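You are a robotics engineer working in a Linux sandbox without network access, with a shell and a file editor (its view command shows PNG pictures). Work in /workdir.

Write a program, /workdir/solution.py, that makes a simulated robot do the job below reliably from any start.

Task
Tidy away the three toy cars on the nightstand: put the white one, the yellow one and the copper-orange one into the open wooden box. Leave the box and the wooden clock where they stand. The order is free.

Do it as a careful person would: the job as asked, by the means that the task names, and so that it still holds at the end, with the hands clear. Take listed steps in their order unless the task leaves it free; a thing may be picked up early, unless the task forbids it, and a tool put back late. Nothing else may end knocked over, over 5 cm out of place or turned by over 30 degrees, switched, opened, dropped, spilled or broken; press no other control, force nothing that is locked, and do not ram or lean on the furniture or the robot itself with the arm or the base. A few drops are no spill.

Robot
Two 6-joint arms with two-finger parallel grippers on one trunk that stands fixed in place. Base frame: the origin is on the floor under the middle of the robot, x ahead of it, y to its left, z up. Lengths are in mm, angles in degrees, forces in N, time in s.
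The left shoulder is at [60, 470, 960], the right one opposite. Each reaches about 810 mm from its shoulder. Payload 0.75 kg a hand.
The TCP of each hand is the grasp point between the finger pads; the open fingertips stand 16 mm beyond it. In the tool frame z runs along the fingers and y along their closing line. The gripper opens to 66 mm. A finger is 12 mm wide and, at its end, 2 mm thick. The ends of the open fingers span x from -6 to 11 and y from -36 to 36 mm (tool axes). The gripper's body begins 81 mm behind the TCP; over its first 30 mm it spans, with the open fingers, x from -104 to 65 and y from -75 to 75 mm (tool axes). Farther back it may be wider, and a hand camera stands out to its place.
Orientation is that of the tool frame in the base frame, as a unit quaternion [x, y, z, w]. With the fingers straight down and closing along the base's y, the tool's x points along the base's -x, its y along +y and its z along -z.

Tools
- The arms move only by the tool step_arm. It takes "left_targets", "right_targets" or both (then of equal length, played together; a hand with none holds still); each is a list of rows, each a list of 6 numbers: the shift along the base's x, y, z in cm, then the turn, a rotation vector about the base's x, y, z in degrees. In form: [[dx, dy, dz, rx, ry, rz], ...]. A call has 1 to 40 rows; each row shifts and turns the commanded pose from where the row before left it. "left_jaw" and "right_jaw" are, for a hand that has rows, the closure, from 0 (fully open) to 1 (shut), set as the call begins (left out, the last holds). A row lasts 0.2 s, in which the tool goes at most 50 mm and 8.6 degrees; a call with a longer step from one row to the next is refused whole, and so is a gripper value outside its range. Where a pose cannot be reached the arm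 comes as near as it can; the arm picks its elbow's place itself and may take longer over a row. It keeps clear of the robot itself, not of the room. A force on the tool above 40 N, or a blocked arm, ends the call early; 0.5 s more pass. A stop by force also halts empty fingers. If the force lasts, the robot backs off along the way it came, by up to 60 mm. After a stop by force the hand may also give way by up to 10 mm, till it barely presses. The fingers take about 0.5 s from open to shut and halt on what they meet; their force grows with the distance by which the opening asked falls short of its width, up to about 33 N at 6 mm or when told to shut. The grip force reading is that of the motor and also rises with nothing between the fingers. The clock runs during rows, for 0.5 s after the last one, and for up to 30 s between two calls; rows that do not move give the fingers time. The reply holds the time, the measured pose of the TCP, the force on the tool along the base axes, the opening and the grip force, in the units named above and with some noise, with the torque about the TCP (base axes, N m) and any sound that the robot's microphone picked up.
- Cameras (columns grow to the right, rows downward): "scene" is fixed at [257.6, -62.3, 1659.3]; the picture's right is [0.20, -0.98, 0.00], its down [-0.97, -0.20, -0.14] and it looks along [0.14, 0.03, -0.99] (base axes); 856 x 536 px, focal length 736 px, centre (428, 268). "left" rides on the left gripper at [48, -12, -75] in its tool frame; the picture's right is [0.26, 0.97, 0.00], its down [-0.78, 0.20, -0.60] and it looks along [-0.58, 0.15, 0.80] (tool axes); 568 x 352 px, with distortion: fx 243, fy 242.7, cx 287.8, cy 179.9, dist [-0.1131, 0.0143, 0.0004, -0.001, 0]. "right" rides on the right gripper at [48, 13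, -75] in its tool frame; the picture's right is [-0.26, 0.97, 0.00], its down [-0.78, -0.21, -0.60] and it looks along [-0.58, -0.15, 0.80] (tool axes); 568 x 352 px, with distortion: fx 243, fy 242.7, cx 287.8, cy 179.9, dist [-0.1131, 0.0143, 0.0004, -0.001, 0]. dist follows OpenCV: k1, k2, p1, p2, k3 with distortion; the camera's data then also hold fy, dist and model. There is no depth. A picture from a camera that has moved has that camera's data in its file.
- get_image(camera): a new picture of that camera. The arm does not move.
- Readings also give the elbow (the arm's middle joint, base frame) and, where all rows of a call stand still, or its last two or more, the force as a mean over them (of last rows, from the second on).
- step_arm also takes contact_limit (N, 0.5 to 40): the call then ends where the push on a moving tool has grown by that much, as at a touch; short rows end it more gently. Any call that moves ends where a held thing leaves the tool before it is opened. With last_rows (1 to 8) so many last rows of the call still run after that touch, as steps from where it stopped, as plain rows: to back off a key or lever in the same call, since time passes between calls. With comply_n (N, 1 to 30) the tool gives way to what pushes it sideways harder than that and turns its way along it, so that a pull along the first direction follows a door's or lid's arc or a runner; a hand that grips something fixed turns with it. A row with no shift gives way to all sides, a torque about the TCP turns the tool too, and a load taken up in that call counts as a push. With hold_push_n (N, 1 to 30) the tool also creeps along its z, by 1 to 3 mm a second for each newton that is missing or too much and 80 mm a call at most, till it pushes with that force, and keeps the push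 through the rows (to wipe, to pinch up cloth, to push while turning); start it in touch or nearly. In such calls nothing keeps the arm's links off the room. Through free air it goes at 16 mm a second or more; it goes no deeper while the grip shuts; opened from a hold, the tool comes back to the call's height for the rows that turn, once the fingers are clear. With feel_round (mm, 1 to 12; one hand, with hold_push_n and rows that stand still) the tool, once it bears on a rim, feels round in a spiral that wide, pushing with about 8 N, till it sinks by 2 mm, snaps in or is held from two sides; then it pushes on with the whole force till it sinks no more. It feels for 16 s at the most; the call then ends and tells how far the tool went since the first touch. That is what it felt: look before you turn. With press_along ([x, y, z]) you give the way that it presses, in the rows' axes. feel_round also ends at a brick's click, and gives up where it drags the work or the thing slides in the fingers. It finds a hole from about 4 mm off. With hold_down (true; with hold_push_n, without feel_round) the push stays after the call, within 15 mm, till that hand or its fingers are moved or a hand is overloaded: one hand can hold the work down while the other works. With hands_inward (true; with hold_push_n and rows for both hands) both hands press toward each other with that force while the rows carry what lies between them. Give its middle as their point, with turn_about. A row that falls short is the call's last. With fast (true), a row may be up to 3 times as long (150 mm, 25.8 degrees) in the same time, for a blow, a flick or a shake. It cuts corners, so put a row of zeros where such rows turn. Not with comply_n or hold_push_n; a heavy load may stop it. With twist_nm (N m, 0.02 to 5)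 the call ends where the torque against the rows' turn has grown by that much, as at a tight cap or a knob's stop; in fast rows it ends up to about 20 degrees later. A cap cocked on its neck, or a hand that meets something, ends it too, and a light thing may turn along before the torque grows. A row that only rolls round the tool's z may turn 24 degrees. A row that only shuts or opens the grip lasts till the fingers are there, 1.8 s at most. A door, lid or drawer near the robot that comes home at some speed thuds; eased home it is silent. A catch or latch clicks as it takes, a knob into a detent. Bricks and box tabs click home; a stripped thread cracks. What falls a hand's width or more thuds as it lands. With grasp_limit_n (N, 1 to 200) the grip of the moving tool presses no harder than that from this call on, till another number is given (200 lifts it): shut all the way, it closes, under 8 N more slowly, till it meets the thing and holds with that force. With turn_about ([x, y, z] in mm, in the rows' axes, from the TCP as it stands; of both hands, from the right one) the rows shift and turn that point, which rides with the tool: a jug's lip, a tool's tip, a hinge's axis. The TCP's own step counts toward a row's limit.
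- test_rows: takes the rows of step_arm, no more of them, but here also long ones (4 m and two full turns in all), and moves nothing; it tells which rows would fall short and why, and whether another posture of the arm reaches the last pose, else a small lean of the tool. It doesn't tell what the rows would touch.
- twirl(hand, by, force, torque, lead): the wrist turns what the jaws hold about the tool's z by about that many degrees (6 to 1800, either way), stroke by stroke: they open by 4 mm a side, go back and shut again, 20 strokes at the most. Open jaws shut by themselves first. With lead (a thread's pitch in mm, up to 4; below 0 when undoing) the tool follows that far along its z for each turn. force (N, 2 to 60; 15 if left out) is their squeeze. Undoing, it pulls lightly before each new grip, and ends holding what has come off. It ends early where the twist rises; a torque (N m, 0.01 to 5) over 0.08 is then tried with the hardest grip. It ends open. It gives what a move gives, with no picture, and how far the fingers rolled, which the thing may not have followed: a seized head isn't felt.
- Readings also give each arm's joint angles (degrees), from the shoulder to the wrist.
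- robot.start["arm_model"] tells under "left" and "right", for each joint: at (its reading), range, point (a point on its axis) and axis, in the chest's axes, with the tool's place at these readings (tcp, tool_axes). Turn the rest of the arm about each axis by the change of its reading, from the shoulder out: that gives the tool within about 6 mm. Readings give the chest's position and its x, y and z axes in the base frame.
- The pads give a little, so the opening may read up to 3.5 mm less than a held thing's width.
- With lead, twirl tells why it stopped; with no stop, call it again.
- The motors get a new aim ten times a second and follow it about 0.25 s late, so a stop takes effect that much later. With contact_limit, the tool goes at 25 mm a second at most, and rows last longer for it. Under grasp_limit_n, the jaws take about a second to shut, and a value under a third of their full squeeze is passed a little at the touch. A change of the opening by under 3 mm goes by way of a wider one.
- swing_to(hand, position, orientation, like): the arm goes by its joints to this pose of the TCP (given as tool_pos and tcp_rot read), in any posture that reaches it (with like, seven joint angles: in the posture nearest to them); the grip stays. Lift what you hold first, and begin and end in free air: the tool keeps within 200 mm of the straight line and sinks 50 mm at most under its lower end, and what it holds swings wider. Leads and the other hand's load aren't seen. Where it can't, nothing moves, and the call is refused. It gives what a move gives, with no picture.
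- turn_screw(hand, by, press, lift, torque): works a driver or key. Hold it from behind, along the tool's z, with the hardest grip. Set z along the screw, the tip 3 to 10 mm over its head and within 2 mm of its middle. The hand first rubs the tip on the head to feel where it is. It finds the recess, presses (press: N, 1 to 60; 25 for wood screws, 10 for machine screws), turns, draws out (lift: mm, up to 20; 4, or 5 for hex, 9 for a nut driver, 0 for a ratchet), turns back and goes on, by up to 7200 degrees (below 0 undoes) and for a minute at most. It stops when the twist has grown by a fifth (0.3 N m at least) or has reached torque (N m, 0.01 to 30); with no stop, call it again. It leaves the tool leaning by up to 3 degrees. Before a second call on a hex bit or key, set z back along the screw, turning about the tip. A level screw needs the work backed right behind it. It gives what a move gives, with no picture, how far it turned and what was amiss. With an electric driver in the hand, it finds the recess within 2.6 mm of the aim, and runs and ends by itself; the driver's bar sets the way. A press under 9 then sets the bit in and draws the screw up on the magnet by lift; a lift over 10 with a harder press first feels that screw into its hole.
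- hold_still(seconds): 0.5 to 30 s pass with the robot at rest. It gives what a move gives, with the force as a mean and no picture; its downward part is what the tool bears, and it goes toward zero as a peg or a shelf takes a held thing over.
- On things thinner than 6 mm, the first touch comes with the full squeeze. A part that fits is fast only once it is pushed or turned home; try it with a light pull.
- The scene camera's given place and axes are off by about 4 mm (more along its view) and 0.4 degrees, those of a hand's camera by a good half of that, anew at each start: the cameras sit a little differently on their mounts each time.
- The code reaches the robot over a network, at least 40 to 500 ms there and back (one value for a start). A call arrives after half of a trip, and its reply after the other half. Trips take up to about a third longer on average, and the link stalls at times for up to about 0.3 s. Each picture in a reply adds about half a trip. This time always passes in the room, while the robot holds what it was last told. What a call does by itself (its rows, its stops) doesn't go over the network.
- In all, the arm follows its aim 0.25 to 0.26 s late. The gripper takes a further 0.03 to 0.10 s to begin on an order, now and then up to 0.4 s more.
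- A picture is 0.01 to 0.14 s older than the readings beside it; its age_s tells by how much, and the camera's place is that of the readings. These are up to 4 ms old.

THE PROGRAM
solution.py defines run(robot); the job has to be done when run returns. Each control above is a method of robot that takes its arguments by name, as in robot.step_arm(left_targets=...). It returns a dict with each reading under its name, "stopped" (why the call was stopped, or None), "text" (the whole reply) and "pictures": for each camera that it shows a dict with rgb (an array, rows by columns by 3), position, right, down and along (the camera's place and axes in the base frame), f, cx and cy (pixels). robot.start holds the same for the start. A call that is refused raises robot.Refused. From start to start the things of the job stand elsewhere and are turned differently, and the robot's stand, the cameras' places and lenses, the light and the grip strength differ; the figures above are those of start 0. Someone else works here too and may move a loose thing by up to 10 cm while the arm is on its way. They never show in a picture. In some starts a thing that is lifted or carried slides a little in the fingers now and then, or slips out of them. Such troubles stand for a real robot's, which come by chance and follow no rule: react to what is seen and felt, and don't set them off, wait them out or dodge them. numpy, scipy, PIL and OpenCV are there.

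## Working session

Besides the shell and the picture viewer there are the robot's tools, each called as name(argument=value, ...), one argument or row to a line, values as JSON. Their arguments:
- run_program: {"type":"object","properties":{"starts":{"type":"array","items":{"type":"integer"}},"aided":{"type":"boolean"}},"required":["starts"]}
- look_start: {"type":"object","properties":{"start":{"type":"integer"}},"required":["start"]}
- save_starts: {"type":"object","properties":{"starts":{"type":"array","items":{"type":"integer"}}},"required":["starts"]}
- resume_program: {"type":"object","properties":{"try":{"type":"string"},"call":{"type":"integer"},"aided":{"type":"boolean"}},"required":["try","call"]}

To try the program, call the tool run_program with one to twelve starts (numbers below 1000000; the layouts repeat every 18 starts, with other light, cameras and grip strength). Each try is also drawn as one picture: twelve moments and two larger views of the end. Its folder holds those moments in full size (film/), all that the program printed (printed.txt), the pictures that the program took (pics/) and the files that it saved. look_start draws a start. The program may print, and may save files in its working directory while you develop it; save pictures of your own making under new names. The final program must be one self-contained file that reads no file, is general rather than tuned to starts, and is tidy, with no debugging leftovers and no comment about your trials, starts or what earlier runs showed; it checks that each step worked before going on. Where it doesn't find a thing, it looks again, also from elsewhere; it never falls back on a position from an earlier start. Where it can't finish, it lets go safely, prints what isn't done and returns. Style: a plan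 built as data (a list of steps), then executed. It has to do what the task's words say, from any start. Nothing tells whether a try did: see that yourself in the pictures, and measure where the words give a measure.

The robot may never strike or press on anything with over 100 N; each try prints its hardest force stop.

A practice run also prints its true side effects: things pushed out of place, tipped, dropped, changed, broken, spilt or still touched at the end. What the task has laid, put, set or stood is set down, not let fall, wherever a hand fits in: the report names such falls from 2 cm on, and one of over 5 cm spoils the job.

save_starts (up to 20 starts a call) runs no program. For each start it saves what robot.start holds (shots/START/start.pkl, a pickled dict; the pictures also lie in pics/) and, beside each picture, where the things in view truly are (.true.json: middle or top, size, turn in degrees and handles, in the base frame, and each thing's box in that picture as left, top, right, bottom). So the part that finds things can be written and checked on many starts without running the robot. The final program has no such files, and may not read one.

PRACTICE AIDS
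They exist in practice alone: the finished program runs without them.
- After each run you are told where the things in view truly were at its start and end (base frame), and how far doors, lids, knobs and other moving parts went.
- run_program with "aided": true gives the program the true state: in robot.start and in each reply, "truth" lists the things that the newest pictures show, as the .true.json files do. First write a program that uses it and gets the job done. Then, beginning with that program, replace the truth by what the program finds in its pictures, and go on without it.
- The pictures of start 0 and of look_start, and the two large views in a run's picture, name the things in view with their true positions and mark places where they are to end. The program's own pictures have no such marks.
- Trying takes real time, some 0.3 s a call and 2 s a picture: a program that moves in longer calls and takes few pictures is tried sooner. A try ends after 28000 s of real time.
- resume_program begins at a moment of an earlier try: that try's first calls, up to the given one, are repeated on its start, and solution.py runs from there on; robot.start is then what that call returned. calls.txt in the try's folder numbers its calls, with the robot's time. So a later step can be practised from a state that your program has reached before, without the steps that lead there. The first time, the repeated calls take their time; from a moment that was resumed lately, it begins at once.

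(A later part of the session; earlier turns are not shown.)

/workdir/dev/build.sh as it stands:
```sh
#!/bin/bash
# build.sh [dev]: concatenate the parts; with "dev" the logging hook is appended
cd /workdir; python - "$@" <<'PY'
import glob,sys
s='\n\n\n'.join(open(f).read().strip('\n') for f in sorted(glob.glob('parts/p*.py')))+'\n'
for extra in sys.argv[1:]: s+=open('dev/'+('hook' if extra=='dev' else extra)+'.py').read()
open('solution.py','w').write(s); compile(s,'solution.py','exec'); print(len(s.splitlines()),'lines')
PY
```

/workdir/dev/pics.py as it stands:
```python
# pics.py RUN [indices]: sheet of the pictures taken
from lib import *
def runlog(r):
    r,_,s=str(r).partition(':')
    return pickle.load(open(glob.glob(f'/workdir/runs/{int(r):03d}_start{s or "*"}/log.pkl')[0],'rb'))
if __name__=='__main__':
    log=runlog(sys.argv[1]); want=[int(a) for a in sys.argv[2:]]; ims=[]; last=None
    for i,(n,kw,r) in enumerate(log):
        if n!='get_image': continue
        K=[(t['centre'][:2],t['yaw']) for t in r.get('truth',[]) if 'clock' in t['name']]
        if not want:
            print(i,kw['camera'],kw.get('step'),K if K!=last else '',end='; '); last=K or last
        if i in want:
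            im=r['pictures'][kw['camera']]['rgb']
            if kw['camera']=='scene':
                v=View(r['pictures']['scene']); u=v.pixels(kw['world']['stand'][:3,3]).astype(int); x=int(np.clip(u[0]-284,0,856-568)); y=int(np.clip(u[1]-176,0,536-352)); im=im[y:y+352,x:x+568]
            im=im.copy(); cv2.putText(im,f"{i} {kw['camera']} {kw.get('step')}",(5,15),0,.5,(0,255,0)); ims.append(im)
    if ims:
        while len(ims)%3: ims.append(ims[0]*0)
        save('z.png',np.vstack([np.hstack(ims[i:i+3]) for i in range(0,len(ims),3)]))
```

```bash
cd /workdir && sed -n 421,1000p parts/p6.py
```

```text
            self.sight_box(hand, view)
            tilt, offset = tilt_and_offset(hand.load)
            rests = box_rests(self.spaces(hand.car), self.cars_to_come(), offset)[hand.name]
            detours = length((hand.arm.joints(rests.hovers) - hand.aim) * MM_PER_DEGREE)
            costs = rests.costs_after(tilt) + 0.001 * detours
            if costs.min(initial=np.inf) > min(move.cost + 0.8, TOO_COSTLY):
                break
            move.rest = rests[costs.argmin()]
            self.carry(hand, move)
            if detours[costs.argmin()] < 150:
                return
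        raise Hitch(f"the {hand.name} hand finds no good place in the box")

    def set_down(self, hand, move):
        """Lower the car until it touches."""
        wheels = place(move.rest.tools @ hand.load, combinations((-30, 30), (-14, 14), [-CAR[2]]))
        landed = shift(0, 0, max(footing(move.rest.spots)[2] - wheels[:, 2].min(), 0)) @ move.rest.tools
        self.travel(hand, shift(0, 0, 13) @ landed, landing=True)
        hand.settle(shift(0, 0, 13) @ landed, 3.0)
        if not hand.touch(-UP, 32) or hand.tool[2, 3] - landed[2, 3] > 10:
            raise Hitch(f"the {hand.car} car did not come to stand where it should")

    def lower(self, hand):
        """Lower the car straight down onto whatever is below it."""
        hand.touch(-UP, hand.tool[2, 3] - TOP)

    def let_go(self, hand):
        name, pose, hand.car, hand.load = hand.car, hand.tool @ hand.load, None, None
        self.world.cars[name] = self.world.parked(pose[:3, 3], yaw_of(pose))
        hand.set_gap(max(RELEASE_GAP, hand.gap + 10))
        self.lift(hand)
        if hand.refuge is not None:
            self.travel(hand, hand.refuge, name, landing=True, insist=True)

    def confirm(self, hand, move):
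        """See that the car stands where it was set down; if that is out of view, the next look has to show it."""
        if hand.own_view.sees(local(hand.tool, place(self.world.cars[move.car], CAR_BALLS[:, :3]))).all():
            self.sight(hand, move.car)

    def draw_back(self, hand):
        """After trouble: give up the hand's goal, and go back to where it last had room."""
        goal, refuge, hand.goal, hand.refuge = hand.goal, hand.refuge, None, None
        if goal is not None:
            hand.failures.append(hand.arm.joints(goal))
        if refuge is not None:
            if not hand.car:
                hand.set_gap(max(hand.gap, RELEASE_GAP))
            self.travel(hand, refuge, landing=True, insist=True)


# ---------------------------------------------------------------- the plans

MOST_PLANS, MOST_HITCHES = 45, 14


def viewpoint(space, own_view, points, need):
    """The clear pose of the tool from which its camera shows most of what is needed, and which points it shows."""
    low, high = (-STAND[0] - 40, -STAND[1], 90, -180, -45, -20), (STAND[0], STAND[1], 260, 180, 45, 20)
    x, y, z, yaw, tilt, roll = np.random.default_rng(0).uniform(low, high, (4000, 6)).T
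    tools = space.world.stand @ standing(x, y, z, yaw) @ turn(0, roll) @ turn(1, -tilt) @ FINGERS_DOWN
    inner = cv2.erode(own_view.clear, np.ones((41, 41)), borderValue=0)
    best = None, np.zeros(len(points), bool), 0.0
    for tool in tools[space.rate([tools], OPEN) < 0.04][:400]:
        eye, seen = (tool @ own_view.pose)[:3, 3], local(tool, points)
        shown = (own_view.read(inner, own_view.pixels(seen)) > 0.5) & own_view.sees(seen)
        shown &= (length(points - eye) < 400) & (unit(eye - points)[:, 2] > 0.55)
        if shown @ need > best[-1]:
            shown &= space.world.shows(eye, points)
            best = surest([best, (tool, shown, shown @ need)])
    return best


def search_plan(job):
    """The steps of one look from elsewhere; none if no such look would show much that is new."""
    points, need = job.unseen
    hand, tool, shown, gain = surest([(hand, *viewpoint(job.space(hand), hand.own_view, points, need))
                                      for hand in job.hands.values()])
    need[shown] = 0
    return [(Job.peek, hand, tool), (Job.park, hand)] if gain > 2 else []


def choose_move(job):
    """The best next move, straight into the box or by way of a handier place; None if there is none."""
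    world = job.world
    options = {(car, name): grips(job.space(hand, car), pose) for name, hand in job.hands.items()
               for car, pose in world.cars.items() if car not in world.boxed_cars()}
    if world.box is None or not options:
        return None
    in_box = box_rests(job.spaces(), job.cars_to_come())
    moves = [best_move(options, in_box)]
    if moves[0] is None or moves[0].cost > RELAY_COST:
        moves.append(best_move(options, relay_rests(job.spaces(), in_box)))
    return min(filter(None, moves), key=lambda move: move.cost, default=None)


def move_plan(job):
    """The steps that move one car; none if no car is left that can be moved."""
    move = choose_move(job)
    if move is None:
        return []
    hand = job.hands[move.hand]
    return [(Job.reach, hand, move),
            (Job.choose_grip, hand, move),
            (Job.close_in, hand, move),
            (Job.grip, hand, move),
            (Job.check_grip, hand),
            (Job.lift, hand),
            (Job.carry, hand, move),
            (Job.choose_place, hand, move) if job.world.in_box(move.rest.spots[:3, 3]) else (Job.check_load, hand),
            (Job.set_down, hand, move),
            (Job.let_go, hand),
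            (Job.confirm, hand, move),
            (Job.park, hand),
            (Job.look,)]


def recovery_plan(job, hitches_in_a_row):
    """The steps back to empty, parked hands. A held car goes back where it was taken, or failing that straight down."""
    plan = [(Job.draw_back, hand) for hand in job.hands.values()]
    for hand in job.hands.values():
        if hand.car and hitches_in_a_row < 3:
            plan += [(Job.carry, hand, hand.way_back), (Job.check_load, hand), (Job.set_down, hand, hand.way_back)]
        elif hand.car:
            plan += [(Job.lower, hand)]
        plan += [(Job.let_go, hand)] if hand.car else []
    return plan + [(Job.park, hand) for hand in job.hands.values()] + [(Job.look,)]


def execute(job, plan):
    """Take the steps of a plan in their order; tells whether all of them worked."""
    try:
        for action, *arguments in plan:
            action(job, *arguments)
    except (Hitch, job.robot.Refused) as hitch:
        print(f"Trouble: {hitch}")
        return False
    return True


def run(robot):
    job = Job(robot)
    plan = [(Job.find_room,), *[(Job.park, hand) for hand in job.hands.values()], (Job.find_room,), (Job.look,)]
    hitches = 0
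    for _ in range(MOST_PLANS):
        for hitches_in_a_row in range(1, 6):
            if execute(job, plan):
                break
            hitches += 1
            plan = recovery_plan(job, hitches_in_a_row)
        else:
            break
        plan = job.missing and search_plan(job) or move_plan(job)
        if not plan or hitches >= MOST_HITCHES:
            break
    left = [name for name in PAINTS if name not in job.done]
    print(f"Not done: not seen in the box: the {' and the '.join(left)} car." if left else "All three cars are in the box.")
```

```bash
cd /workdir && dev/build.sh dev && cat dev/tr.sh && cat dev/hook.py && cat dev/tgaps.py
```

```text
1739 lines
#!/bin/bash
grep -v "   off\|   gap\|\] [a-z_]*$\| clock \| route . ok.*peak 0\.[0-2]\|cal drift" /workdir/runs/$1/trace.txt | sed 's/ *[0-9]*r\]/]/' | cut -c1-${2:-150}


# ======== DEV ONLY ========
import pickle as _pk, time as _tm, traceback as _tb
cv2.setNumThreads(1)
_LOG = []; _OUT = []; _T0 = _tm.time(); _STATE = {'n': 0, 't': 0, 'truth': None}
def _p(*a):
    _OUT.append(f"[{_STATE['n']:3d} {_STATE['t']:4.0f}s {_tm.time()-_T0:4.0f}r] " + ' '.join(str(x) for x in a))
def _f(P):
    return 'None' if P is None else f"({P[0,3]:.0f},{P[1,3]:.0f},{P[2,3]:.0f}|{yaw_of(P):.0f})"
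def _true(P, key):
    T = [t for t in (_STATE['truth'] or []) if key in t['name']]
    if T and P is not None: return min(T, key=lambda t: np.hypot(*(P[:2, 3] - t['centre'][:2])))
def _err(P, key):
    t = _true(P, key)
    return '' if not t else f"err({P[0,3]-t['centre'][0]:.0f},{P[1,3]-t['centre'][1]:.0f}|{wrap(yaw_of(P)-t['yaw']-90*(key=='clock'),180):.0f})"
class _Robot:
    def __init__(s, r):
        s.r = r; s.start = r.start; s.Refused = r.Refused; _LOG.append(('start', {}, r.start)); _STATE['truth'] = r.start.get('truth')
    def __getattr__(s, name):
        def call(**kw):
            rep = getattr(s.r, name)(**kw); _STATE['n'] += 1; _STATE['t'] = rep.get('t', _STATE['t'])
            if name == 'get_image': _STATE['truth'] = rep.get('truth')
            job = _STATE.get('job')
            extra = dict(step=_STATE.get('step'))
            if name == 'get_image' and job is not None:
                extra.update(world=None if job.world is None else _pk.loads(_pk.dumps(vars(job.world))), drift=job.hands['left'].arm.drift,
                             hands={n: dict(tool=h.tool, gap=h.gap, car=h.car, load=h.load, joints=h.joints, offsets=h.offsets) for n, h in job.hands.items()})
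            _LOG.append((name, dict(kw, **extra), rep))
            if rep.get('stopped'): _p('STOPPED', rep['stopped'])
            if 'sound' in rep.get('text', '').lower(): _p('SOUND', [l for l in rep['text'].split('\n') if 'sound' in l.lower()])
            return rep
        return call
def _wrap(owner, name, after):
    g = globals(); fn = g[name] if owner is None else getattr(owner, name)
    def w(*a, **k):
        t = _tm.time(); r = fn(*a, **k); after(r, a, k, _tm.time() - t); return r
    w.__name__ = name
    if owner is None: g[name] = w
    else: setattr(owner, name, w)
def _clr(sp, q, gap, load=None):
    m, r = sp.arm.balls(q, gap)
    if load is not None: m = np.concatenate([m, place(sp.arm.tool(q) @ load, CAR_BALLS[:, :3])], -2); r = np.r_[r, [14] * 4]
    D = [(f(local(P, m)) - r).min() for P, f, _ in sp.obstacles]
    if sp.world.box is None: D.insert(1, 999)
    return f"L{D[0]:.0f} B{D[1]:.0f} K{D[3]:.0f} C{min(D[6:-7]+[999]):.0f} o{min([D[2]]+D[4:6]+D[-7:]):.0f} J{joint_room(q).min():.0f}"
_wrap(None, 'find_room', lambda r, a, k, t: _p(f' room {_f(r[0].lamp)} {_err(r[0].lamp,"pend")} stand {_f(r[0].stand)} {r[1]:.2f}'))
_wrap(None, 'find_box', lambda r, a, k, t: _p(f' box {_f(r[0])} {_err(r[0],"box")} {r[1]:.2f}'))
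_wrap(None, 'find_clock', lambda r, a, k, t: _p(f' clock {_f(r[0])} {_err(r[0],"clock")} {r[1]:.2f}'))
_wrap(None, 'find_cars', lambda r, a, k, t: _p(f' cars r{a[5]}', *[f'{n[0]} {_f(c)} {_err(c,"toy")} {s:.2f};' for n, (c, s) in r.items()]))
_wrap(Job, 'sight', lambda r, a, k, t: _p(f' sighted {_f(r)} {_err(r,"toy")} in tool', local(a[1].tool, r[:3, 3]).round(1)))
_wrap(None, 'settle_box', lambda r, a, k, t: _p(f' sighted box {k} {_f(r)} {_err(r,"box")} rim {rim_score(a[0], r):.2f} n {len(shown_strokes(a[0], r, BOX_STROKES))} moved', (r - a[1])[:3, 3].round(), 'tilt', np.degrees(r[:2, 2]).round(1)))
_wrap(None, 'reconcile', lambda r, a, k, t: _p('  cal drift', list(a[0])[0].arm.drift[:2].round(), *[h.offsets.round(1) for h in a[0]], 'rms', np.round([np.sqrt((s.misses() ** 2).mean()) for s in a[1]], 1)[-8:]))
_sc = settle_car
def settle_car(view, world, name, pose, roll, spread, blurs, ground=1.0):
    r = _sc(view, world, name, pose, roll, spread, blurs, ground)
    if len(spread) == 4 and ground == FAINT_GROUND: _p(f'  FAINT {r[1]:.2f}')
    if len(spread) == 5:
        d = inverse(pose) @ r[0]; _p(f'  load {r[1]:.2f} moved', d[:3, 3].round(1), f'yaw {yaw_of(d):.0f} pitch {np.degrees(np.arcsin(-d[2,0])):.0f}', _err(r[0], 'toy'))
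    return r
_wrap(Space, 'route', lambda r, a, k, t: _p(f' route {a[0].arm.name[0]} {"ok" if r[1] else "BAD"} {_clr(a[0], r[0], a[3], a[4])} peak {a[0].risk(r[0], *a[3:]).max():.2f} to {a[0].arm.tool(r[0][-1])[:3,3].round()}'))
_wrap(Hand, 'follow', lambda r, a, k, t: _p('   off', (a[0].tool - a[0].arm.tool(a[1][-1]))[:3, 3].round(1), (a[0].joints - a[1][-1]).round(1), 'gap', a[0].gap))
def _touch(r, a, k, t):
    n = a[0].name; z = []
    for name, kw, rep in _LOG[::-1]:
        if name != 'step_arm' or len(kw[n + '_targets']) != 1: break
        z.append((-rep[n + '_tool_pos'][2], rep[n + '_force'][2]))
    z = np.array(z[::-1]); _p('   touch', r, f'z {a[0].tool[2, 3]:.1f}', ' '.join(f'{d:.1f}/{f:.0f}' for d, f in zip(np.diff(z[:, 0]), z[1:, 1])))
_wrap(Hand, 'touch', _touch)
_wrap(Hand, 'set_gap', lambda r, a, k, t: _p('   gap' if a[1] else '   shut', a[1], '->', a[0].gap, '' if a[1] else np.subtract(_LOG[-1][2][a[0].name + '_tool_pos'], _LOG[-2][2][a[0].name + '_tool_pos']).round(1)))
_wrap(None, 'choose_move', lambda r, a, k, t: _p('MOVE', r and f'{r.car} {r.hand} cost {r.cost:.2f} skew {wrap(np.degrees(np.arctan2(r.grip[1,1],r.grip[0,1]))-90-yaw_of(a[0].world.cars[r.car]),180):.0f} roll {np.degrees(np.arcsin(r.grip[2,1])):.0f} tilt {r.tilt:.0f}->{r.rest.tilts:.0f} grip {_f(r.grip)} rest {_f(r.rest.spots)} {"BOX" if a[0].world.in_box(r.rest.spots[:3,3]) else "relay"}'))
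def _placed(r, a, k, t):
    job, hand, move = a; c = _true(job.world.cars[move.car], 'toy'); b = _true(job.world.box, 'box')
    if c and b and move.car in job.done:
        B = standing(*b['centre'], b['yaw']); B = B @ turn(2, 180 * (B[:3, 0] @ job.world.box[:3, 0] < 0)); want = local(job.world.box, move.rest.spots[:3, 3])[:2]
        _p('  PLACED wanted', want.round(), 'error', (local(B, np.array(c['centre']))[:2] - want).round(1), 'yaw', round(wrap(c['yaw'] - yaw_of(move.rest.spots), 180)))
_wrap(Job, 'confirm', _placed)
_execute = execute
def execute(job, plan):
    _STATE['job'] = job
    def steps():
        for action, *arguments in plan:
            _STATE['step'] = action.__name__
            _p(action.__name__, *[f'gripz {x.grip[2,3]:.1f} restz {x.rest.tools[2,3]:.1f} tilt {x.tilt:.0f}->{x.rest.tilts:.0f} cost {x.rest.costs:.2f}' for x in arguments if isinstance(x, Move) and action.__name__ in ('grip', 'set_down')])
            yield action, *arguments
    return _execute(job, steps())
_print = print
def print(*a):
    _p('PRINT', *a); _print(*a)
_run = run
def run(robot):
    np.set_printoptions(suppress=True, linewidth=200)
    try:
        _run(_Robot(robot))
    except Exception:
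        _p(_tb.format_exc()); _print(_tb.format_exc()[-1500:])
    finally:
        _p('end'); open('trace.txt', 'w').write('\n'.join(_OUT) + '\n'); _pk.dump(_LOG, open('log.pkl', 'wb'))
from pics import *
import os
def runs(args):
    if args: return args
    return [f"{int(d.split('/')[-2][:3])}:{d.split('/')[-2].split('start')[1]}" for d in sorted(glob.glob('/workdir/runs/*/log.pkl')) if int(d.split('/')[-2][:3])>=7]
if __name__=='__main__':
  for R in runs(sys.argv[1:]):
    log=runlog(R); lastB=None; lastC=None
    for i,(n,kw,r) in enumerate(log):
        T=r.get('truth') or []
        if n=='step_arm' and kw['step']=='grip' and (kw.get('left_jaw')==1 or kw.get('right_jaw')==1):
            h='left' if 'left_jaw' in kw else 'right'; p=np.array(r[h+'_tool_pos'])
            near=lambda T:min([t for t in T if 'toy' in t['name']],key=lambda t:np.hypot(*(p[:2]-t['centre'][:2])),default=None)
            a,b,c=near(log[i-1][2].get('truth') or []),near(T),near(log[i+1][2].get('truth') or [])
            z=Rotation.from_quat(r[h+'_tcp_rot']).as_matrix()
            print(R,i,h[0],'gap',r[h+'_finger_gap'],'->',log[i+2][2].get(h+'_finger_gap'),'F',r[h+'_grip_force'],'tilt',round(np.degrees(np.arcsin(z[2,0]))),'car moved',a and b and (np.subtract(b['centre'],a['centre']),wrap(b['yaw']-a['yaw'])),'tilt after lift',c and c['tilt'])
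        for t in T:
            if 'box' in t['name']:
                if lastB and (np.hypot(*np.subtract(t['centre'],lastB['centre'])[:2])>1.5 or abs(t['yaw']-lastB['yaw'])>1): print('   BOX MOVED',R,i,kw.get('step'),np.subtract(t['centre'],lastB['centre']),t['yaw']-lastB['yaw'])
                lastB=t
```

run_program(
  starts=[27,12,6],
  aided=true,
)

```text
start 27: the program ran to its end; ended at 319 s after 146 calls; force stops 0; side effects: none; picture: runs/012_start27/film.png
truly, at the start (base frame, mm): toy car middle [254.0, 357.0, 703.0], turned -141.0 degrees; wooden box middle [439.0, 202.0, 724.0], turned 101.0 degrees; toy car middle [411.0, 409.0, 703.0], turned -148.0 degrees; toy car middle [588.0, 70.0, 703.0], turned -152.0 degrees; cage pendant middle [459.0, 276.0, 1248.0], turned -45.0 degrees; front wheel middle [569.0, 60.0, 697.0], turned to 0.0 degrees (shut 0.0, open 360.0); front wheel middle [237.0, 344.0, 697.0], turned to 0.0 degrees (shut 0.0, open 360.0); rear wheel middle [270.0, 370.0, 697.0], turned to 0.0 degrees (shut 0.0, open 360.0); rear wheel middle [606.0, 80.0, 697.0], turned to 0.0 degrees (shut 0.0, open 360.0); front wheel middle [394.0, 398.0, 697.0], turned to -0.0 degrees (shut 0.0, open 360.0)
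truly, at the end (base frame, mm): toy car middle [384.0, 216.0, 711.0], turned 9.0 degrees; wooden box middle [438.0, 200.0, 724.0], turned 101.0 degrees; toy car middle [412.0, 173.0, 711.0], turned 160.0 degrees; toy car middle [471.0, 213.0, 711.0], turned -146.0 degrees; cage pendant middle [459.0, 276.0, 1248.0], turned -45.0 degrees; star cushion middle [527.0, -683.0, 755.0]; rear wheel middle [364.0, 213.0, 705.0], turned to -3.2 degrees (shut 0.0, open 360.0); front wheel middle [405.0, 219.0, 705.0], turned to 26.1 degrees (shut 0.0, open 360.0)
truly, parts that move: front wheel turns from 0 (shut) to 360 (open) degrees: 0 at the start, 0 to 0 on the way, 0 at the end; front wheel turns from 0 (shut) to 360 (open) degrees: 0 at the start, 0 to 0 on the way, 0 at the end; rear wheel turns from 0 (shut) to 360 (open) degrees: 0 at the start, 0 to 0 on the way, 0 at the end; rear wheel turns from 0 (shut) to 360 (open) degrees: 0 at the start, 0 to 0 on the way, 0 at the end; front wheel turns from 0 (shut) to 360 (open) degrees: -0 at the start, -0.7 to -0 on the way, -0.7 at the end; rear wheel turns from 0 (shut) to 360 (open) degrees: -0 at the start, -0 to -0 on the way, -0 at the end; top nightstand drawer slides from 0 (shut) to 250 (open) mm: -0 at the start, -0 to -0 on the way, -0 at the end; middle nightstand drawer slides from 0 (shut) to 250 (open) mm: 0 at the start, 0 to 0 on the way, 0 at the end
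All three cars are in the box.

start 12: the program ran to its end; ended at 628 s after 309 calls; force stops 0; side effects: none; picture: runs/012_start12/film.png
truly, at the start (base frame, mm): toy car middle [390.0, 80.0, 703.0], turned -15.0 degrees; wooden box middle [455.0, -85.0, 724.0], turned 76.0 degrees; toy car middle [492.0, 51.0, 703.0], turned -154.0 degrees; toy car middle [464.0, -313.0, 703.0], turned 149.0 degrees; wooden clock middle [616.0, -324.0, 791.0], turned -90.0 degrees; rear wheel middle [482.0, -324.0, 697.0], turned to 0.0 degrees (shut 0.0, open 360.0); front wheel middle [446.0, -302.0, 697.0], turned to 0.0 degrees (shut 0.0, open 360.0); rear wheel middle [370.0, 86.0, 697.0], turned to 0.0 degrees (shut 0.0, open 360.0); front wheel middle [410.0, 74.0, 697.0], turned to 0.0 degrees (shut 0.0, open 360.0); front wheel middle [473.0, 42.0, 697.0], turned to -0.0 degrees (shut 0.0, open 360.0); cage pendant middle [470.0, -130.0, 1248.0], turned -90.0 degrees; rear wheel middle [511.0, 60.0, 697.0], turned to -0.0 degrees (shut 0.0, open 360.0)
truly, at the end (base frame, mm): toy car middle [459.0, -72.0, 711.0], turned 67.0 degrees; wooden box middle [455.0, -85.0, 724.0], turned 76.0 degrees; toy car middle [510.0, -101.0, 711.0], turned -28.0 degrees; toy car middle [400.0, -62.0, 711.0], turned -94.0 degrees; wooden clock middle [616.0, -324.0, 791.0], turned -90.0 degrees; cage pendant middle [470.0, -130.0, 1248.0], turned -90.0 degrees
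truly, parts that move: rear wheel turns from 0 (shut) to 360 (open) degrees: 0 at the start, 0 to 0 on the way, 0 at the end; front wheel turns from 0 (shut) to 360 (open) degrees: 0 at the start, 0 to 0 on the way, 0 at the end; rear wheel turns from 0 (shut) to 360 (open) degrees: 0 at the start, 0 to 0 on the way, 0 at the end; front wheel turns from 0 (shut) to 360 (open) degrees: 0 at the start, 0 to 0 on the way, 0 at the end; front wheel turns from 0 (shut) to 360 (open) degrees: -0 at the start, -0 to -0 on the way, -0 at the end; rear wheel turns from 0 (shut) to 360 (open) degrees: -0 at the start, -0 to -0 on the way, -0 at the end; top nightstand drawer slides from 0 (shut) to 250 (open) mm: -0 at the start, -0 to -0 on the way, -0 at the end; front wheel turns from 0 (shut) to 360 (open) degrees: -684.6 at the start, -684.6 to -684.6 on the way, -684.6 at the end
Trouble: the yellow car is not where it should be
All three cars are in the box.

start 6: the program ran to its end; ended at 403 s after 184 calls; force stops 0; side effects: none; picture: runs/012_start6/film.png
truly, at the start (base frame, mm): toy car middle [393.0, 9.0, 703.0], turned 48.0 degrees; wooden box middle [418.0, -136.0, 724.0], turned 104.0 degrees; toy car middle [516.0, 77.0, 703.0], turned -18.0 degrees; toy car middle [574.0, -287.0, 703.0], turned 99.0 degrees; cage pendant middle [520.0, -130.0, 1248.0], turned -90.0 degrees; front wheel middle [407.0, 24.0, 697.0], turned to 0.0 degrees (shut 0.0, open 360.0); rear wheel middle [379.0, -7.0, 697.0], turned to 0.0 degrees (shut 0.0, open 360.0); rear wheel middle [496.0, 83.0, 697.0], turned to -0.0 degrees (shut 0.0, open 360.0); front wheel middle [536.0, 71.0, 697.0], turned to -0.0 degrees (shut 0.0, open 360.0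)
truly, at the end (base frame, mm): toy car middle [409.0, -139.0, 711.0], turned 87.0 degrees; wooden box middle [418.0, -136.0, 724.0], turned 104.0 degrees; toy car middle [366.0, -146.0, 711.0], turned 103.0 degrees; toy car middle [473.0, -119.0, 711.0], turned 173.0 degrees; rear wheel middle [371.0, -167.0, 705.0], turned to -1.4 degrees (shut 0.0, open 360.0); rear wheel middle [408.0, -160.0, 705.0], turned to -5.8 degrees (shut 0.0, open 360.0); wooden clock middle [666.0, -312.0, 791.0], turned -90.0 degrees; front wheel middle [361.0, -126.0, 705.0], turned to 29.6 degrees (shut 0.0, open 360.0)
truly, parts that move: front wheel turns from 0 (shut) to 360 (open) degrees: 0 at the start, 0 to 0 on the way, 0 at the end; rear wheel turns from 0 (shut) to 360 (open) degrees: 0 at the start, 0 to 0 on the way, 0 at the end; rear wheel turns from 0 (shut) to 360 (open) degrees: -0 at the start, -0 to -0 on the way, -0 at the end; front wheel turns from 0 (shut) to 360 (open) degrees: -0 at the start, -0 to -0 on the way, -0 at the end; rear wheel turns from 0 (shut) to 360 (open) degrees: 0 at the start, 0 to 0 on the way, 0 at the end; front wheel turns from 0 (shut) to 360 (open) degrees: 0 at the start, 0 to 29.6 on the way, 29.6 at the end; rear wheel turns from 0 (shut) to 360 (open) degrees: 0 at the start, 0 to 0 on the way, 0 at the end; top nightstand drawer slides from 0 (shut) to 250 (open) mm: -0 at the start, -0 to -0 on the way, -0 at the end
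All three cars are in the box.
```

```bash
cd /workdir && dev/tr.sh 012_start27 190; cd dev; export OMP_NUM_THREADS=1 OPENBLAS_NUM_THREADS=1; python tgaps.py 12:27 12:12 12:6
```

```text
[  1    0s]  room (458,280,-0|1) err(-1,4|46) stand (491,237,691|45) 0.25
[  1    0s]  route l ok L6 B999 K131 C999 o67 J7 peak 0.56 to [ 291.  511. 1027.]
[  7   21s]  room (458,282,-0|0) err(-1,6|45) stand (491,237,691|45) 0.25
[  8   21s]  box (440,205,691|101) err(1,3|-0) 0.39
[  8   21s]  cars r0 w (255,361,701|-140) err(1,4|1) 0.64; y (592,73,701|-152) err(4,3|0) 0.79; c (413,413,701|-148) err(2,4|0) 0.67;
[  8   21s] MOVE white left cost 0.56 skew 0 roll 0 tilt -25->-24 grip (257,363,708|-140) rest (394,217,709|-168) BOX
[ 12   45s]  cars r0 w (255,358,701|-139) err(1,1|2) 0.79;
[ 12   45s]  sighted (255,361,703|-140) err(1,4|1) in tool [ 2.8 -2.3 65.2]
[ 14   49s]  cars r0 w (255,362,701|-139) err(1,5|2) 0.73;
[ 14   49s]  sighted (255,361,702|-140) err(1,4|1) in tool [-0.3 -0.3 32.3]
[ 14   49s] grip gripz 709.3 restz 718.1 tilt -25->-24 cost 0.51
[ 24   59s]    touch True z 707.8 2.7/7 2.9/6 2.0/6 1.4/16 0.3/30 -0.2/-3 -0.1/-5 -0.3/-12
[ 25   60s]    shut 0.0 -> 26.7 [-0.3  0.1  0.3]
[ 31   75s]   load 0.78 moved [-1.7 -0.3  4.9] yaw 0 pitch 1 err(-2,2|1)
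[ 31   75s]  sighted box {'loose': True} (438,205,692|101) err(-1,3|0) rim 0.23 n 101 moved [-3.  0.  1.] tilt [0.8 0.3]
[ 31   75s]  sighted box {'loose': False} (440,204,691|101) err(1,2|0) rim 0.23 n 102 moved [-0. -0.  0.] tilt [0. 0.]
[ 32   84s] set_down gripz 709.3 restz 719.5 tilt -25->-19 cost 0.61
[ 42   96s]    touch True z 719.2 2.5/7 3.3/7 3.1/7 1.7/8 0.5/12 -0.3/-6 -0.1/-8 -0.2/-6
[ 46  104s]  cars r0 w (385,219,709|9) err(-0,2|1) 0.83;
[ 46  104s]  sighted (384,220,710|8) err(-1,3|0) in tool [-54.6 -16.5  73. ]
[ 46  104s]   PLACED wanted [23. 49.] error [2.4 1. ] yaw -7
[ 51  119s]  box (441,204,691|101) err(2,2|-0) 0.39
[ 51  119s]  cars r0 w (385,219,709|9) err(0,2|1) 0.84; y (592,73,701|-151) err(4,3|1) 0.79; c (413,413,701|-148) err(2,4|0) 0.67;
[ 51  119s] MOVE copper left cost 0.70 skew -5 roll 0 tilt -10->-16 grip (412,412,708|27) rest (393,175,709|-166) BOX
[ 57  144s]  cars r0 c (413,411,701|-148) err(2,2|0) 0.86;
[ 57  144s]  sighted (413,412,703|-148) err(2,3|0) in tool [ 1.4  1.3 63.7]
[ 59  149s]  cars r0 c (412,411,701|-148) err(1,2|0) 0.83;
[ 59  149s]  sighted (413,412,702|-148) err(2,3|0) in tool [ 0.7  1.  31.6]
[ 59  149s] grip gripz 708.8 restz 717.5 tilt -10->-16 cost 0.54
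[ 69  159s]    touch True z 707.7 2.9/8 2.8/8 3.6/9 1.1/17 -0.1/-5 0.0/-6 0.1/-9 -0.5/-8
[ 70  161s]    shut 0.0 -> 26.6 [ 0.1 -0.4  0.2]
[ 75  172s]   load 0.61 moved [-1.2  0.7  3. ] yaw 3 pitch 3 err(4,3|1)
[ 75  172s]  sighted box {'loose': True} (438,205,692|100) err(-1,3|-1) rim 0.35 n 47 moved [-3.  1.  1.] tilt [ 0.2 -1.1]
[ 75  172s]  sighted box {'loose': False} (443,205,691|101) err(4,3|-0) rim 0.35 n 47 moved [2. 1. 0.] tilt [0. 0.]
[ 76  182s] set_down gripz 708.8 restz 717.2 tilt -10->-21 cost 0.50
[ 91  197s]    touch True z 720.3 2.6/8 3.0/8 3.2/7 3.5/7 0.5/10 0.5/12 -0.1/-6 0.0/-7 0.1/-8 0.0/-10 0.1/-11 -0.4/-10 -1.9/-11
[ 93  200s]  route l ok L16 B8 K193 C15 o51 J6 peak 0.32 to [409. 180. 802.]
[ 95  204s]  cars r0 c (415,175,709|160) err(3,2|1) 0.65;
[ 95  204s]  sighted (415,175,709|161) err(3,2|2) in tool [-36.6   5.4  85.3]
[ 95  204s]   PLACED wanted [-20.  34.] error [-0.7 -3.9] yaw -5
[101  222s]  box (440,202,691|101) err(2,3|0) 0.38
[101  222s]  cars r0 w (385,217,709|9) err(-0,2|1) 0.83; y (592,73,701|-151) err(4,3|1) 0.79; c (414,175,709|162) err(2,2|3) 0.36;
[101  222s] MOVE yellow left cost 1.64 skew -20 roll -10 tilt 35->40 grip (587,73,712|-165) rest (472,225,709|36) BOX
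[102  233s]  route l ok L18 B25 K98 C38 o52 J4 peak 0.33 to [552.  77. 760.]
[108  250s]  cars r0 y (593,76,701|-152) err(5,6|-0) 0.88;
[108  250s]  sighted (592,75,701|-152) err(4,5|-0) in tool [ 1.6  3.8 71.3]
[108  250s]  route l ok L16 B18 K83 C8 o148 J6 peak 0.39 to [573.  77. 731.]
[110  256s]  cars r0 y (591,75,701|-152) err(3,5|-0) 0.89;
[110  256s]  sighted (592,74,701|-152) err(4,4|-0) in tool [ 3.4  1.8 36. ]
[110  256s] grip gripz 711.6 restz 716.2 tilt 35->40 cost 0.24
[121  267s]    touch True z 712.9 0.1/10 -0.1/11 0.6/11 5.2/12 0.0/14 0.2/16 -0.2/-4 -0.1/-4 -0.4/-2
[122  268s]    shut 0.0 -> 26.5 [ 0.7 -0.8  0.7]
[124  271s]  route l ok L17 B21 K75 C60 o97 J2 peak 0.41 to [467. 222. 801.]
[127  280s]   load 0.79 moved [ 7.2  0.8 -5.9] yaw 0 pitch -7 err(3,2|-3)
[127  280s]  sighted box {'loose': True} (440,203,691|102) err(2,3|1) rim 0.25 n 75 moved [ 0.  1. -1.] tilt [ 0.3 -0.4]
[127  280s]  sighted box {'loose': False} (440,202,691|102) err(2,2|1) rim 0.25 n 75 moved [0. 0. 0.] tilt [0. 0.]
[128  288s] set_down gripz 711.6 restz 715.8 tilt 35->43 cost 0.27
[139  301s]    touch True z 720.7 3.4/8 3.7/8 1.8/7 1.9/9 2.1/10 2.0/11 0.5/14 -0.1/-4 -0.4/-5
[146  319s]  box (439,203,691|102) err(1,3|1) 0.36
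[146  319s]  cars r0 w (385,218,709|9) err(1,2|0) 0.83; y (474,217,709|-147) err(3,4|-1) 0.76; c (414,175,709|162) err(2,2|2) 0.37;
[146  319s] MOVE None
[146  319s] PRINT All three cars are in the box.
12:27 25 l gap 26.7 -> 26.7 F 29.5 tilt 25 car moved (array([-1.,  1.,  0.]), 0.0) tilt after lift 0
12:27 70 l gap 26.6 -> 26.6 F 29.0 tilt 10 car moved (array([1., 0., 0.]), -2.0) tilt after lift 0
   BOX MOVED 12:27 92 let_go [-1. -3.  0.] 0.0
12:27 122 l gap 26.5 -> 26.5 F 29.5 tilt -34 car moved (array([-2., -6.,  1.]), -19.0) tilt after lift 2
12:12 36 r gap 26.5 -> 26.5 F 31.8 tilt 25 car moved (array([-1.,  0.,  0.]), 1.0) tilt after lift 0
12:12 81 l gap 26.6 -> 26.6 F 32.0 tilt 0 car moved (array([-1., -1.,  0.]), 0.0) tilt after lift 0
12:12 119 r gap 26.6 -> 26.6 F 32.0 tilt 2 car moved (array([1., 1., 0.]), 0.0) tilt after lift 0
12:12 160 r gap 26.4 -> 26.4 F 31.9 tilt 30 car moved (array([0., 0., 0.]), 0.0) tilt after lift 0
12:12 203 l gap 26.6 -> 26.6 F 32.0 tilt -9 car moved (array([ 1., -2.,  0.]), -3.0) tilt after lift 0
12:12 243 r gap 26.5 -> 26.5 F 32.4 tilt 2 car moved (array([2., 2., 1.]), 0.0) tilt after lift 1
12:12 281 r gap 26.4 -> 26.4 F 31.9 tilt -36 car moved (array([-4.,  0.,  0.]), -2.0) tilt after lift 0
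12:6 23 r gap 26.5 -> 26.5 F 33.3 tilt -10 car moved (array([-3.,  3.,  0.]), -1.0) tilt after lift 0
12:6 73 l gap 26.2 -> 26.2 F 32.8 tilt 21 car moved (array([-1., -2.,  0.]), -3.0) tilt after lift 0
12:6 115 r gap 26.6 -> 26.6 F 32.9 tilt -10 car moved (array([0., 0., 0.]), 0.0) tilt after lift 0
12:6 156 r gap 26.7 -> 26.7 F 33.0 tilt 12 car moved (array([0., 2., 1.]), 16.0) tilt after lift 0
```

```bash
cd /workdir && dev/tr.sh 012_start12 190 | grep -v "route\| room \| cars r[1-9]"
```

```text
[  7   15s]  box (449,-84,691|77) err(-6,1|1) 0.28
[  7   15s]  cars r0 w (383,80,701|-14) err(-7,0|1) 0.70; y (459,-310,701|147) err(-5,3|-2) 0.69; c (486,51,701|-154) err(-6,0|0) 0.53;
[  7   15s] MOVE yellow right cost 0.63 skew 0 roll 0 tilt -25->-27 grip (456,-309,708|-33) rest (394,-64,709|-100) BOX
[ 12   44s]  cars r0 y (496,-345,701|-41) err(-30,5|-10) 0.33;
[ 12   44s]   FAINT 0.26
[ 12   44s] PRINT Trouble: the yellow car is not where it should be
[ 17   56s]  box (449,-84,691|77) err(-6,1|1) 0.27
[ 17   56s]  cars r0 w (383,80,701|-14) err(-7,0|1) 0.70; y (521,-347,701|149) err(-5,3|0) 0.70; c (486,51,701|-154) err(-6,0|0) 0.53;
[ 17   56s] MOVE yellow right cost 0.65 skew 0 roll 0 tilt -25->-28 grip (518,-345,708|-31) rest (402,-61,709|-107) BOX
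[ 21   76s]  cars r0 y (523,-356,701|147) err(-3,-6|-2) 0.87;
[ 21   76s]  sighted (521,-347,698|148) err(-5,3|-1) in tool [ 5.   9.8 73.3]
[ 23   79s]  cars r0 y (522,-348,701|148) err(-4,2|-1) 0.88;
[ 23   79s]  sighted (521,-347,701|149) err(-5,3|0) in tool [ 0.3  0.3 30.3]
[ 23   79s] grip gripz 707.8 restz 716.3 tilt -25->-28 cost 0.57
[ 35   90s]    touch True z 708.3 2.6/7 2.1/7 3.6/9 0.2/14 0.3/18 -0.1/-3 -0.1/-5 -0.1/-6 0.0/-9 -1.1/-11
[ 36   92s]    shut 0.0 -> 26.5 [-1.  -0.3  0.1]
[ 42  108s]   load 0.74 moved [0.4 0.2 0.4] yaw -0 pitch -1 err(1,2|-1)
[ 42  108s]  sighted box {'loose': True} (455,-85,692|75) err(-0,0|-1) rim 0.23 n 133 moved [ 6. -1.  1.] tilt [-0.1 -0.3]
[ 42  108s]  sighted box {'loose': False} (449,-84,691|77) err(-6,1|1) rim 0.24 n 133 moved [0. 0. 0.] tilt [0. 0.]
[ 43  118s] set_down gripz 707.8 restz 717.7 tilt -25->-31 cost 0.62
[ 52  131s]    touch True z 721.1 2.9/7 2.7/7 4.2/8 1.2/7 0.1/11 -0.9/-6
[ 57  142s]  cars r0 y (394,-59,709|-95) err(-6,3|-1) 0.78;
[ 57  142s]  sighted (394,-60,712|-95) err(-6,2|-1) in tool [-65.6 -11.   59.2]
[ 57  142s]   PLACED wanted [ 9. 62.] error [ 0.3 -2.9] yaw 4
[ 60  150s]  box (449,-84,691|77) err(-6,1|1) 0.26
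[ 60  150s]  cars r0 w (383,80,701|-14) err(-7,0|1) 0.70; y (393,-60,709|-93) err(-7,2|1) 0.61; c (486,51,701|-154) err(-6,0|0) 0.53;
[ 60  150s] MOVE white left cost 0.75 skew 0 roll 0 tilt 0->0 grip (383,80,707|166) rest (307,39,701|-20) relay
[ 64  169s]  cars r0 w (382,85,701|-14) err(-8,5|1) 0.75;
[ 64  169s]  sighted (383,80,700|-14) err(-7,0|1) in tool [ 0.2  3.5 67.6]
[ 68  175s]  cars r0 w (384,83,701|-14) err(-6,3|1) 0.68;
[ 68  175s]  sighted (384,81,700|-15) err(-6,1|0) in tool [-0.8  1.6 28.4]
[ 68  175s] grip gripz 706.0 restz 707.0 tilt 0->0 cost 0.73
[ 80  186s]    touch True z 708.3 2.9/6 2.7/6 0.4/10 0.1/16 -0.1/-2 -0.1/-6 -0.1/-8 -0.1/-10 -0.4/-9
[ 81  188s]    shut 0.0 -> 26.6 [ 0.1 -0.1  0.3]
[ 84  192s]   load 0.69 moved [-2.7  0.9  1.7] yaw 1 pitch 3 err(-10,2|1)
[ 84  192s] set_down gripz 706.0 restz 707.0 tilt 0->0 cost 0.73
[ 97  205s]    touch True z 708.9 3.6/6 3.4/6 3.5/6 0.8/7 0.3/11 -0.1/-5 -0.2/-5 0.0/-9 0.2/-10 -0.2/-10 -0.6/-9
[101  210s]  cars r0 w (304,37,701|-19) err(-8,1|1) 0.81;
[101  210s]  sighted (304,37,700|-19) err(-8,1|1) in tool [ 4.3 -4.9 65. ]
[104  217s]  box (449,-84,691|77) err(-6,1|1) 0.26
[104  217s]  cars r0 w (306,37,701|-21) err(-6,1|-1) 0.70; y (393,-60,709|-92) err(-7,2|2) 0.61; c (486,51,701|-154) err(-6,0|0) 0.53;
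[104  217s] MOVE white right cost 0.64 skew 0 roll 0 tilt 0->0 grip (306,37,707|159) rest (411,-410,701|-40) relay
[110  244s]  cars r0 w (301,39,701|-19) err(-11,3|1) 0.75;
[110  244s]  sighted (305,38,701|-19) err(-7,2|1) in tool [ 7.9 -1.3 69.2]
[112  248s]  cars r0 w (306,38,701|-19) err(-6,2|1) 0.79;
[112  248s]  sighted (305,38,701|-19) err(-7,2|1) in tool [-0.6 -0.1 29.8]
[112  248s] grip gripz 707.4 restz 707.0 tilt 0->0 cost 0.63
[118  255s]    touch True z 711.6 2.8/7 1.9/8 0.3/14 -1.7/-4
[119  256s]    shut 0.0 -> 26.6 [ 0.1 -0.5 -1.3]
[125  270s]   load 0.64 moved [-2.5  0.2 -0.3] yaw -0 pitch 3 err(-7,5|0)
[125  270s] set_down gripz 707.4 restz 707.0 tilt 0->0 cost 0.63
[135  280s]    touch True z 709.4 2.6/6 3.0/7 2.9/7 1.2/7 0.6/16 -0.3/-8 0.2/-9 -0.7/-11
[139  285s]  cars r0 w (410,-406,701|-41) err(-8,6|1) 0.82;
[139  285s]  sighted (411,-406,700|-41) err(-7,6|1) in tool [ 1.8  7.7 67.6]
[142  292s]  box (449,-84,691|76) err(-6,1|0) 0.26
[142  292s]  cars r0 w (413,-408,701|-42) err(-5,4|-0) 0.79; y (393,-60,709|-92) err(-7,2|2) 0.61; c (486,51,701|-154) err(-6,0|0) 0.52;
[142  292s] MOVE white right cost 0.50 skew 0 roll 0 tilt -30->-37 grip (410,-406,708|-42) rest (440,-66,709|-95) BOX
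[148  319s]  cars r0 w (411,-410,701|-42) err(-7,2|0) 0.85;
[148  319s]  sighted (412,-410,701|-41) err(-6,2|1) in tool [-1.1  1.6 68.2]
[150  324s]  cars r0 w (412,-409,701|-42) err(-6,3|0) 0.82;
[150  324s]  sighted (412,-409,702|-42) err(-6,3|0) in tool [-0.4 -2.1 30.9]
[150  324s] grip gripz 709.1 restz 718.1 tilt -30->-37 cost 0.47
[159  333s]    touch True z 708.1 3.3/8 1.9/7 2.1/11 0.2/24 -0.2/0 0.0/-7 -0.3/-11
[160  335s]    shut 0.0 -> 26.4 [-0.2 -0.5  0.2]
[166  350s]   load 0.59 moved [ 0.5 -1.6  2.6] yaw 4 pitch 3 err(-4,2|4)
[166  350s]  sighted box {'loose': True} (449,-82,691|76) err(-6,3|0) rim 0.33 n 77 moved [-1.  1.  0.] tilt [-0.   0.1]
[166  350s]  sighted box {'loose': False} (449,-84,691|77) err(-6,1|1) rim 0.32 n 77 moved [-0.  0.  0.] tilt [0. 0.]
[167  361s] set_down gripz 709.1 restz 716.8 tilt -30->-35 cost 0.54
[181  378s]    touch True z 718.3 3.7/8 3.6/8 1.4/8 1.3/9 -0.2/-7 0.0/-9 0.3/-7 0.1/-7 -0.2/-9 -0.5/-10 0.0/-9
[186  387s]  cars r0 w (452,-71,709|67) err(-7,1|0) 0.90;
[186  387s]  sighted (452,-71,708|68) err(-7,1|1) in tool [-76.7 -17.7  50.7]
[186  387s]   PLACED wanted [12.  2.] error [ 1.5 -2.3] yaw -14
[189  396s]  box (449,-84,691|76) err(-6,1|0) 0.26
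[189  396s]  cars r0 w (452,-72,709|68) err(-7,0|1) 0.79; y (393,-60,709|-92) err(-7,2|2) 0.61; c (486,51,701|-154) err(-6,0|0) 0.53;
[189  396s] MOVE copper left cost 0.76 skew -5 roll -5 tilt 10->10 grip (485,52,710|-158) rest (307,39,701|-40) relay
[193  416s]  cars r0 c (486,50,701|-153) err(-6,-1|1) 0.75;
[193  416s]  sighted (486,51,702|-153) err(-6,-0|1) in tool [ 2.2  0.1 69.3]
[195  420s]  cars r0 c (487,52,701|-153) err(-5,1|1) 0.74;
[195  420s]  sighted (486,51,702|-153) err(-6,0|1) in tool [-1.   2.4 33.7]
[195  420s] grip gripz 710.7 restz 707.8 tilt 10->10 cost 0.62
[202  428s]    touch True z 712.7 2.0/7 3.8/7 0.3/8 0.0/12 -1.2/-4
[203  430s]    shut 0.0 -> 26.6 [ 0.3 -0.1 -0.2]
[208  439s]   load 0.79 moved [ 3.1 -0.3 -1.3] yaw 0 pitch -2 err(-7,2|0)
[208  439s] set_down gripz 710.7 restz 707.8 tilt 10->10 cost 0.62
[220  451s]    touch True z 713.0 2.7/5 3.5/6 2.2/8 0.2/11 -0.1/-7 0.0/-7 0.0/-9 -0.2/-9 -0.1/-10 -0.2/-10
[224  456s]  cars r0 c (302,41,701|138) err(-6,1|1) 0.66;
[224  456s]  sighted (301,41,703|138) err(-7,1|1) in tool [ 8.5  1.5 61.3]
[227  464s]  box (449,-84,691|77) err(-6,1|1) 0.25
[227  464s]  cars r0 w (452,-72,709|68) err(-7,-0|1) 0.79; y (393,-60,709|-94) err(-7,2|0) 0.61; c (303,39,701|137) err(-5,-1|-0) 0.60;
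[227  464s] MOVE copper right cost 0.45 skew 0 roll 0 tilt 0->0 grip (303,39,707|137) rest (386,-385,701|-80) relay
[233  488s]  cars r0 c (303,40,701|137) err(-5,0|0) 0.75;
[233  488s]  sighted (303,40,702|138) err(-5,0|1) in tool [ 1.6  1.  65.3]
[235  492s]  cars r0 c (304,41,701|138) err(-4,1|1) 0.80;
[235  492s]  sighted (304,41,702|138) err(-4,1|1) in tool [ 1.2  0.4 31. ]
[235  492s] grip gripz 707.8 restz 707.0 tilt 0->0 cost 0.43
[242  500s]    touch True z 710.5 0.2/6 5.3/7 0.9/8 0.0/12 -0.9/-3
[243  502s]    shut 0.0 -> 26.5 [0.8 0.3 1.2]
[249  515s]   load 0.72 moved [-1.3 -0.4 -1. ] yaw -0 pitch -0 err(-5,2|1)
[249  515s] set_down gripz 707.8 restz 707.0 tilt 0->0 cost 0.43
[260  525s]    touch True z 709.5 3.3/7 1.8/7 3.8/7 1.7/12 0.3/18 -0.5/-6 0.1/-9 -0.2/-11
[264  530s]  cars r0 c (384,-384,701|99) err(-5,2|0) 0.74;
[264  530s]  sighted (384,-384,703|99) err(-5,2|0) in tool [ 1.6 -5.3 67.6]
[266  534s]  box (449,-84,691|77) err(-6,1|1) 0.25
[266  534s]  cars r0 w (452,-72,709|68) err(-7,-0|1) 0.79; y (393,-60,709|-93) err(-7,2|1) 0.61; c (385,-385,701|99) err(-4,1|0) 0.67;
[266  534s] MOVE copper right cost 0.30 skew 0 roll 0 tilt 35->38 grip (385,-390,708|-81) rest (501,-103,709|-17) BOX
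[271  556s]  cars r0 c (384,-384,701|98) err(-5,2|-1) 0.58;
[271  556s]  sighted (384,-383,700|98) err(-5,3|-1) in tool [-0.5  2.8 70.9]
[273  561s]  cars r0 c (385,-384,701|96) err(-4,2|-3) 0.56;
[273  561s]  sighted (384,-383,700|97) err(-5,3|-2) in tool [ 0.2 -0.2 31.6]
[273  561s] grip gripz 706.9 restz 715.5 tilt 35->38 cost 0.24
[280  569s]    touch True z 711.4 1.9/8 0.2/15 -0.1/-5 -0.1/-11 -0.5/-11
[281  571s]    shut 0.0 -> 26.4 [ 0.  -0.1  0.3]
[287  586s]   load 0.73 moved [ 1.8  0.9 -4.5] yaw -0 pitch 7 err(-6,4|3)
[287  586s]  sighted box {'loose': True} (448,-83,692|76) err(-7,2|0) rim 0.32 n 95 moved [-1.  1.  1.] tilt [1.6 0.5]
[287  586s]  sighted box {'loose': False} (447,-84,691|77) err(-8,1|1) rim 0.32 n 95 moved [-2. -0.  0.] tilt [0. 0.]
[288  596s] set_down gripz 706.9 restz 715.8 tilt 35->39 cost 0.24
[302  611s]    touch True z 723.7 2.5/6 3.5/7 2.8/6 1.2/6 0.9/9 0.1/-4 -0.2/-7 0.0/-10 -0.1/-9 0.0/-10 -1.9/-11
[309  628s]  box (449,-84,691|77) err(-6,1|1) 0.25
[309  628s]  cars r0 w (452,-72,709|68) err(-7,-0|1) 0.77; y (393,-60,709|-93) err(-7,2|1) 0.61; c (504,-99,709|-28) err(-6,2|-0) 0.45;
[309  628s] MOVE None
[309  628s] PRINT All three cars are in the box.
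```

```bash
cd /workdir && dev/tr.sh 012_start6 190 | grep  "MOVE\|touch\|shut\|PLACED\|PRINT\|STOP\|SOUND\| load"
```

```text
[  7   17s] MOVE white right cost 0.41 skew 0 roll 0 tilt 10->10 grip (398,12,708|-132) rest (415,-132,709|97) BOX
[ 22   60s]    touch True z 713.3 2.6/7 -0.1/8 0.1/13 -0.2/-2 -0.2/-5 -0.3/-5
[ 23   62s]    shut 0.0 -> 26.5 [0.  0.  0.3]
[ 27   71s]   load 0.68 moved [ 2.7 -0.8 -9.4] yaw -3 pitch -3 err(9,2|-2)
[ 41   97s]    touch True z 723.8 3.8/5 2.6/5 3.1/6 3.4/6 3.0/6 3.2/8 0.3/8 0.3/10 -0.2/-4 -0.2/-8 -0.2/-10
[ 45  104s]   PLACED wanted [-4. 12.] error [ 3.6 -3. ] yaw 5
[ 49  116s] MOVE copper left cost 0.36 skew 0 roll 0 tilt -20->-20 grip (518,82,708|-17) rest (374,44,701|60) relay
[ 72  162s]    touch True z 706.9 2.9/8 2.2/7 3.6/7 1.8/8 0.1/11 0.1/14 -0.3/-6 0.0/-8 -0.1/-9 0.0/-10 0.1/-10 -0.1/-10 -0.1/-8
[ 73  164s]    shut 0.0 -> 26.2 [0.3 0.1 0.7]
[ 79  179s]   load 0.67 moved [-3.2  0.4  4.9] yaw -1 pitch -1 err(7,8|2)
[ 91  193s]    touch True z 705.2 3.1/7 1.9/6 2.7/7 2.9/7 0.2/10 1.0/12 -0.2/-6 0.0/-8 -0.1/-9 -0.2/-10
[ 98  205s] MOVE copper right cost 0.21 skew 0 roll 0 tilt 10->10 grip (372,41,708|-123) rest (367,-133,709|-91) BOX
[114  244s]    touch True z 712.4 4.0/7 0.7/8 0.0/11 0.0/-6 0.1/-4 -0.3/-4 -0.4/-7
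[115  246s]    shut 0.0 -> 26.6 [0.1 0.  0. ]
[120  257s]   load 0.74 moved [ 2.6 -1.7 -3.3] yaw -2 pitch -13 err(11,5|-0)
[134  284s]    touch True z 722.3 3.2/6 3.2/6 3.6/6 2.7/5 2.4/6 0.6/10 0.3/13 -0.4/-5 0.2/-6 -0.1/-7 -0.4/-8
[138  291s]   PLACED wanted [ 2. 57.] error [ 0.8 -4.5] yaw 3
[141  300s] MOVE yellow right cost 0.90 skew 15 roll -10 tilt -10->-17 grip (577,-280,712|-67) rest (473,-120,709|-160) BOX
[155  338s]    touch True z 717.0 3.1/7 2.0/7 0.0/12 -0.4/-4 -0.2/-3
[156  340s]    shut 0.0 -> 26.7 [0.4 0.  0.7]
[161  351s]   load 0.73 moved [ 1.8  0.7 -8.1] yaw -0 pitch 3 err(12,3|-2)
[173  377s]    touch True z 727.0 3.1/6 3.2/6 3.2/5 3.2/6 1.8/7 0.9/10 -0.1/-3 -0.6/-4
[179  387s]   PLACED wanted [  3. -55.] error [ 0.5 -2.4] yaw 1
[184  402s] MOVE None
[184  402s] PRINT All three cars are in the box.
```

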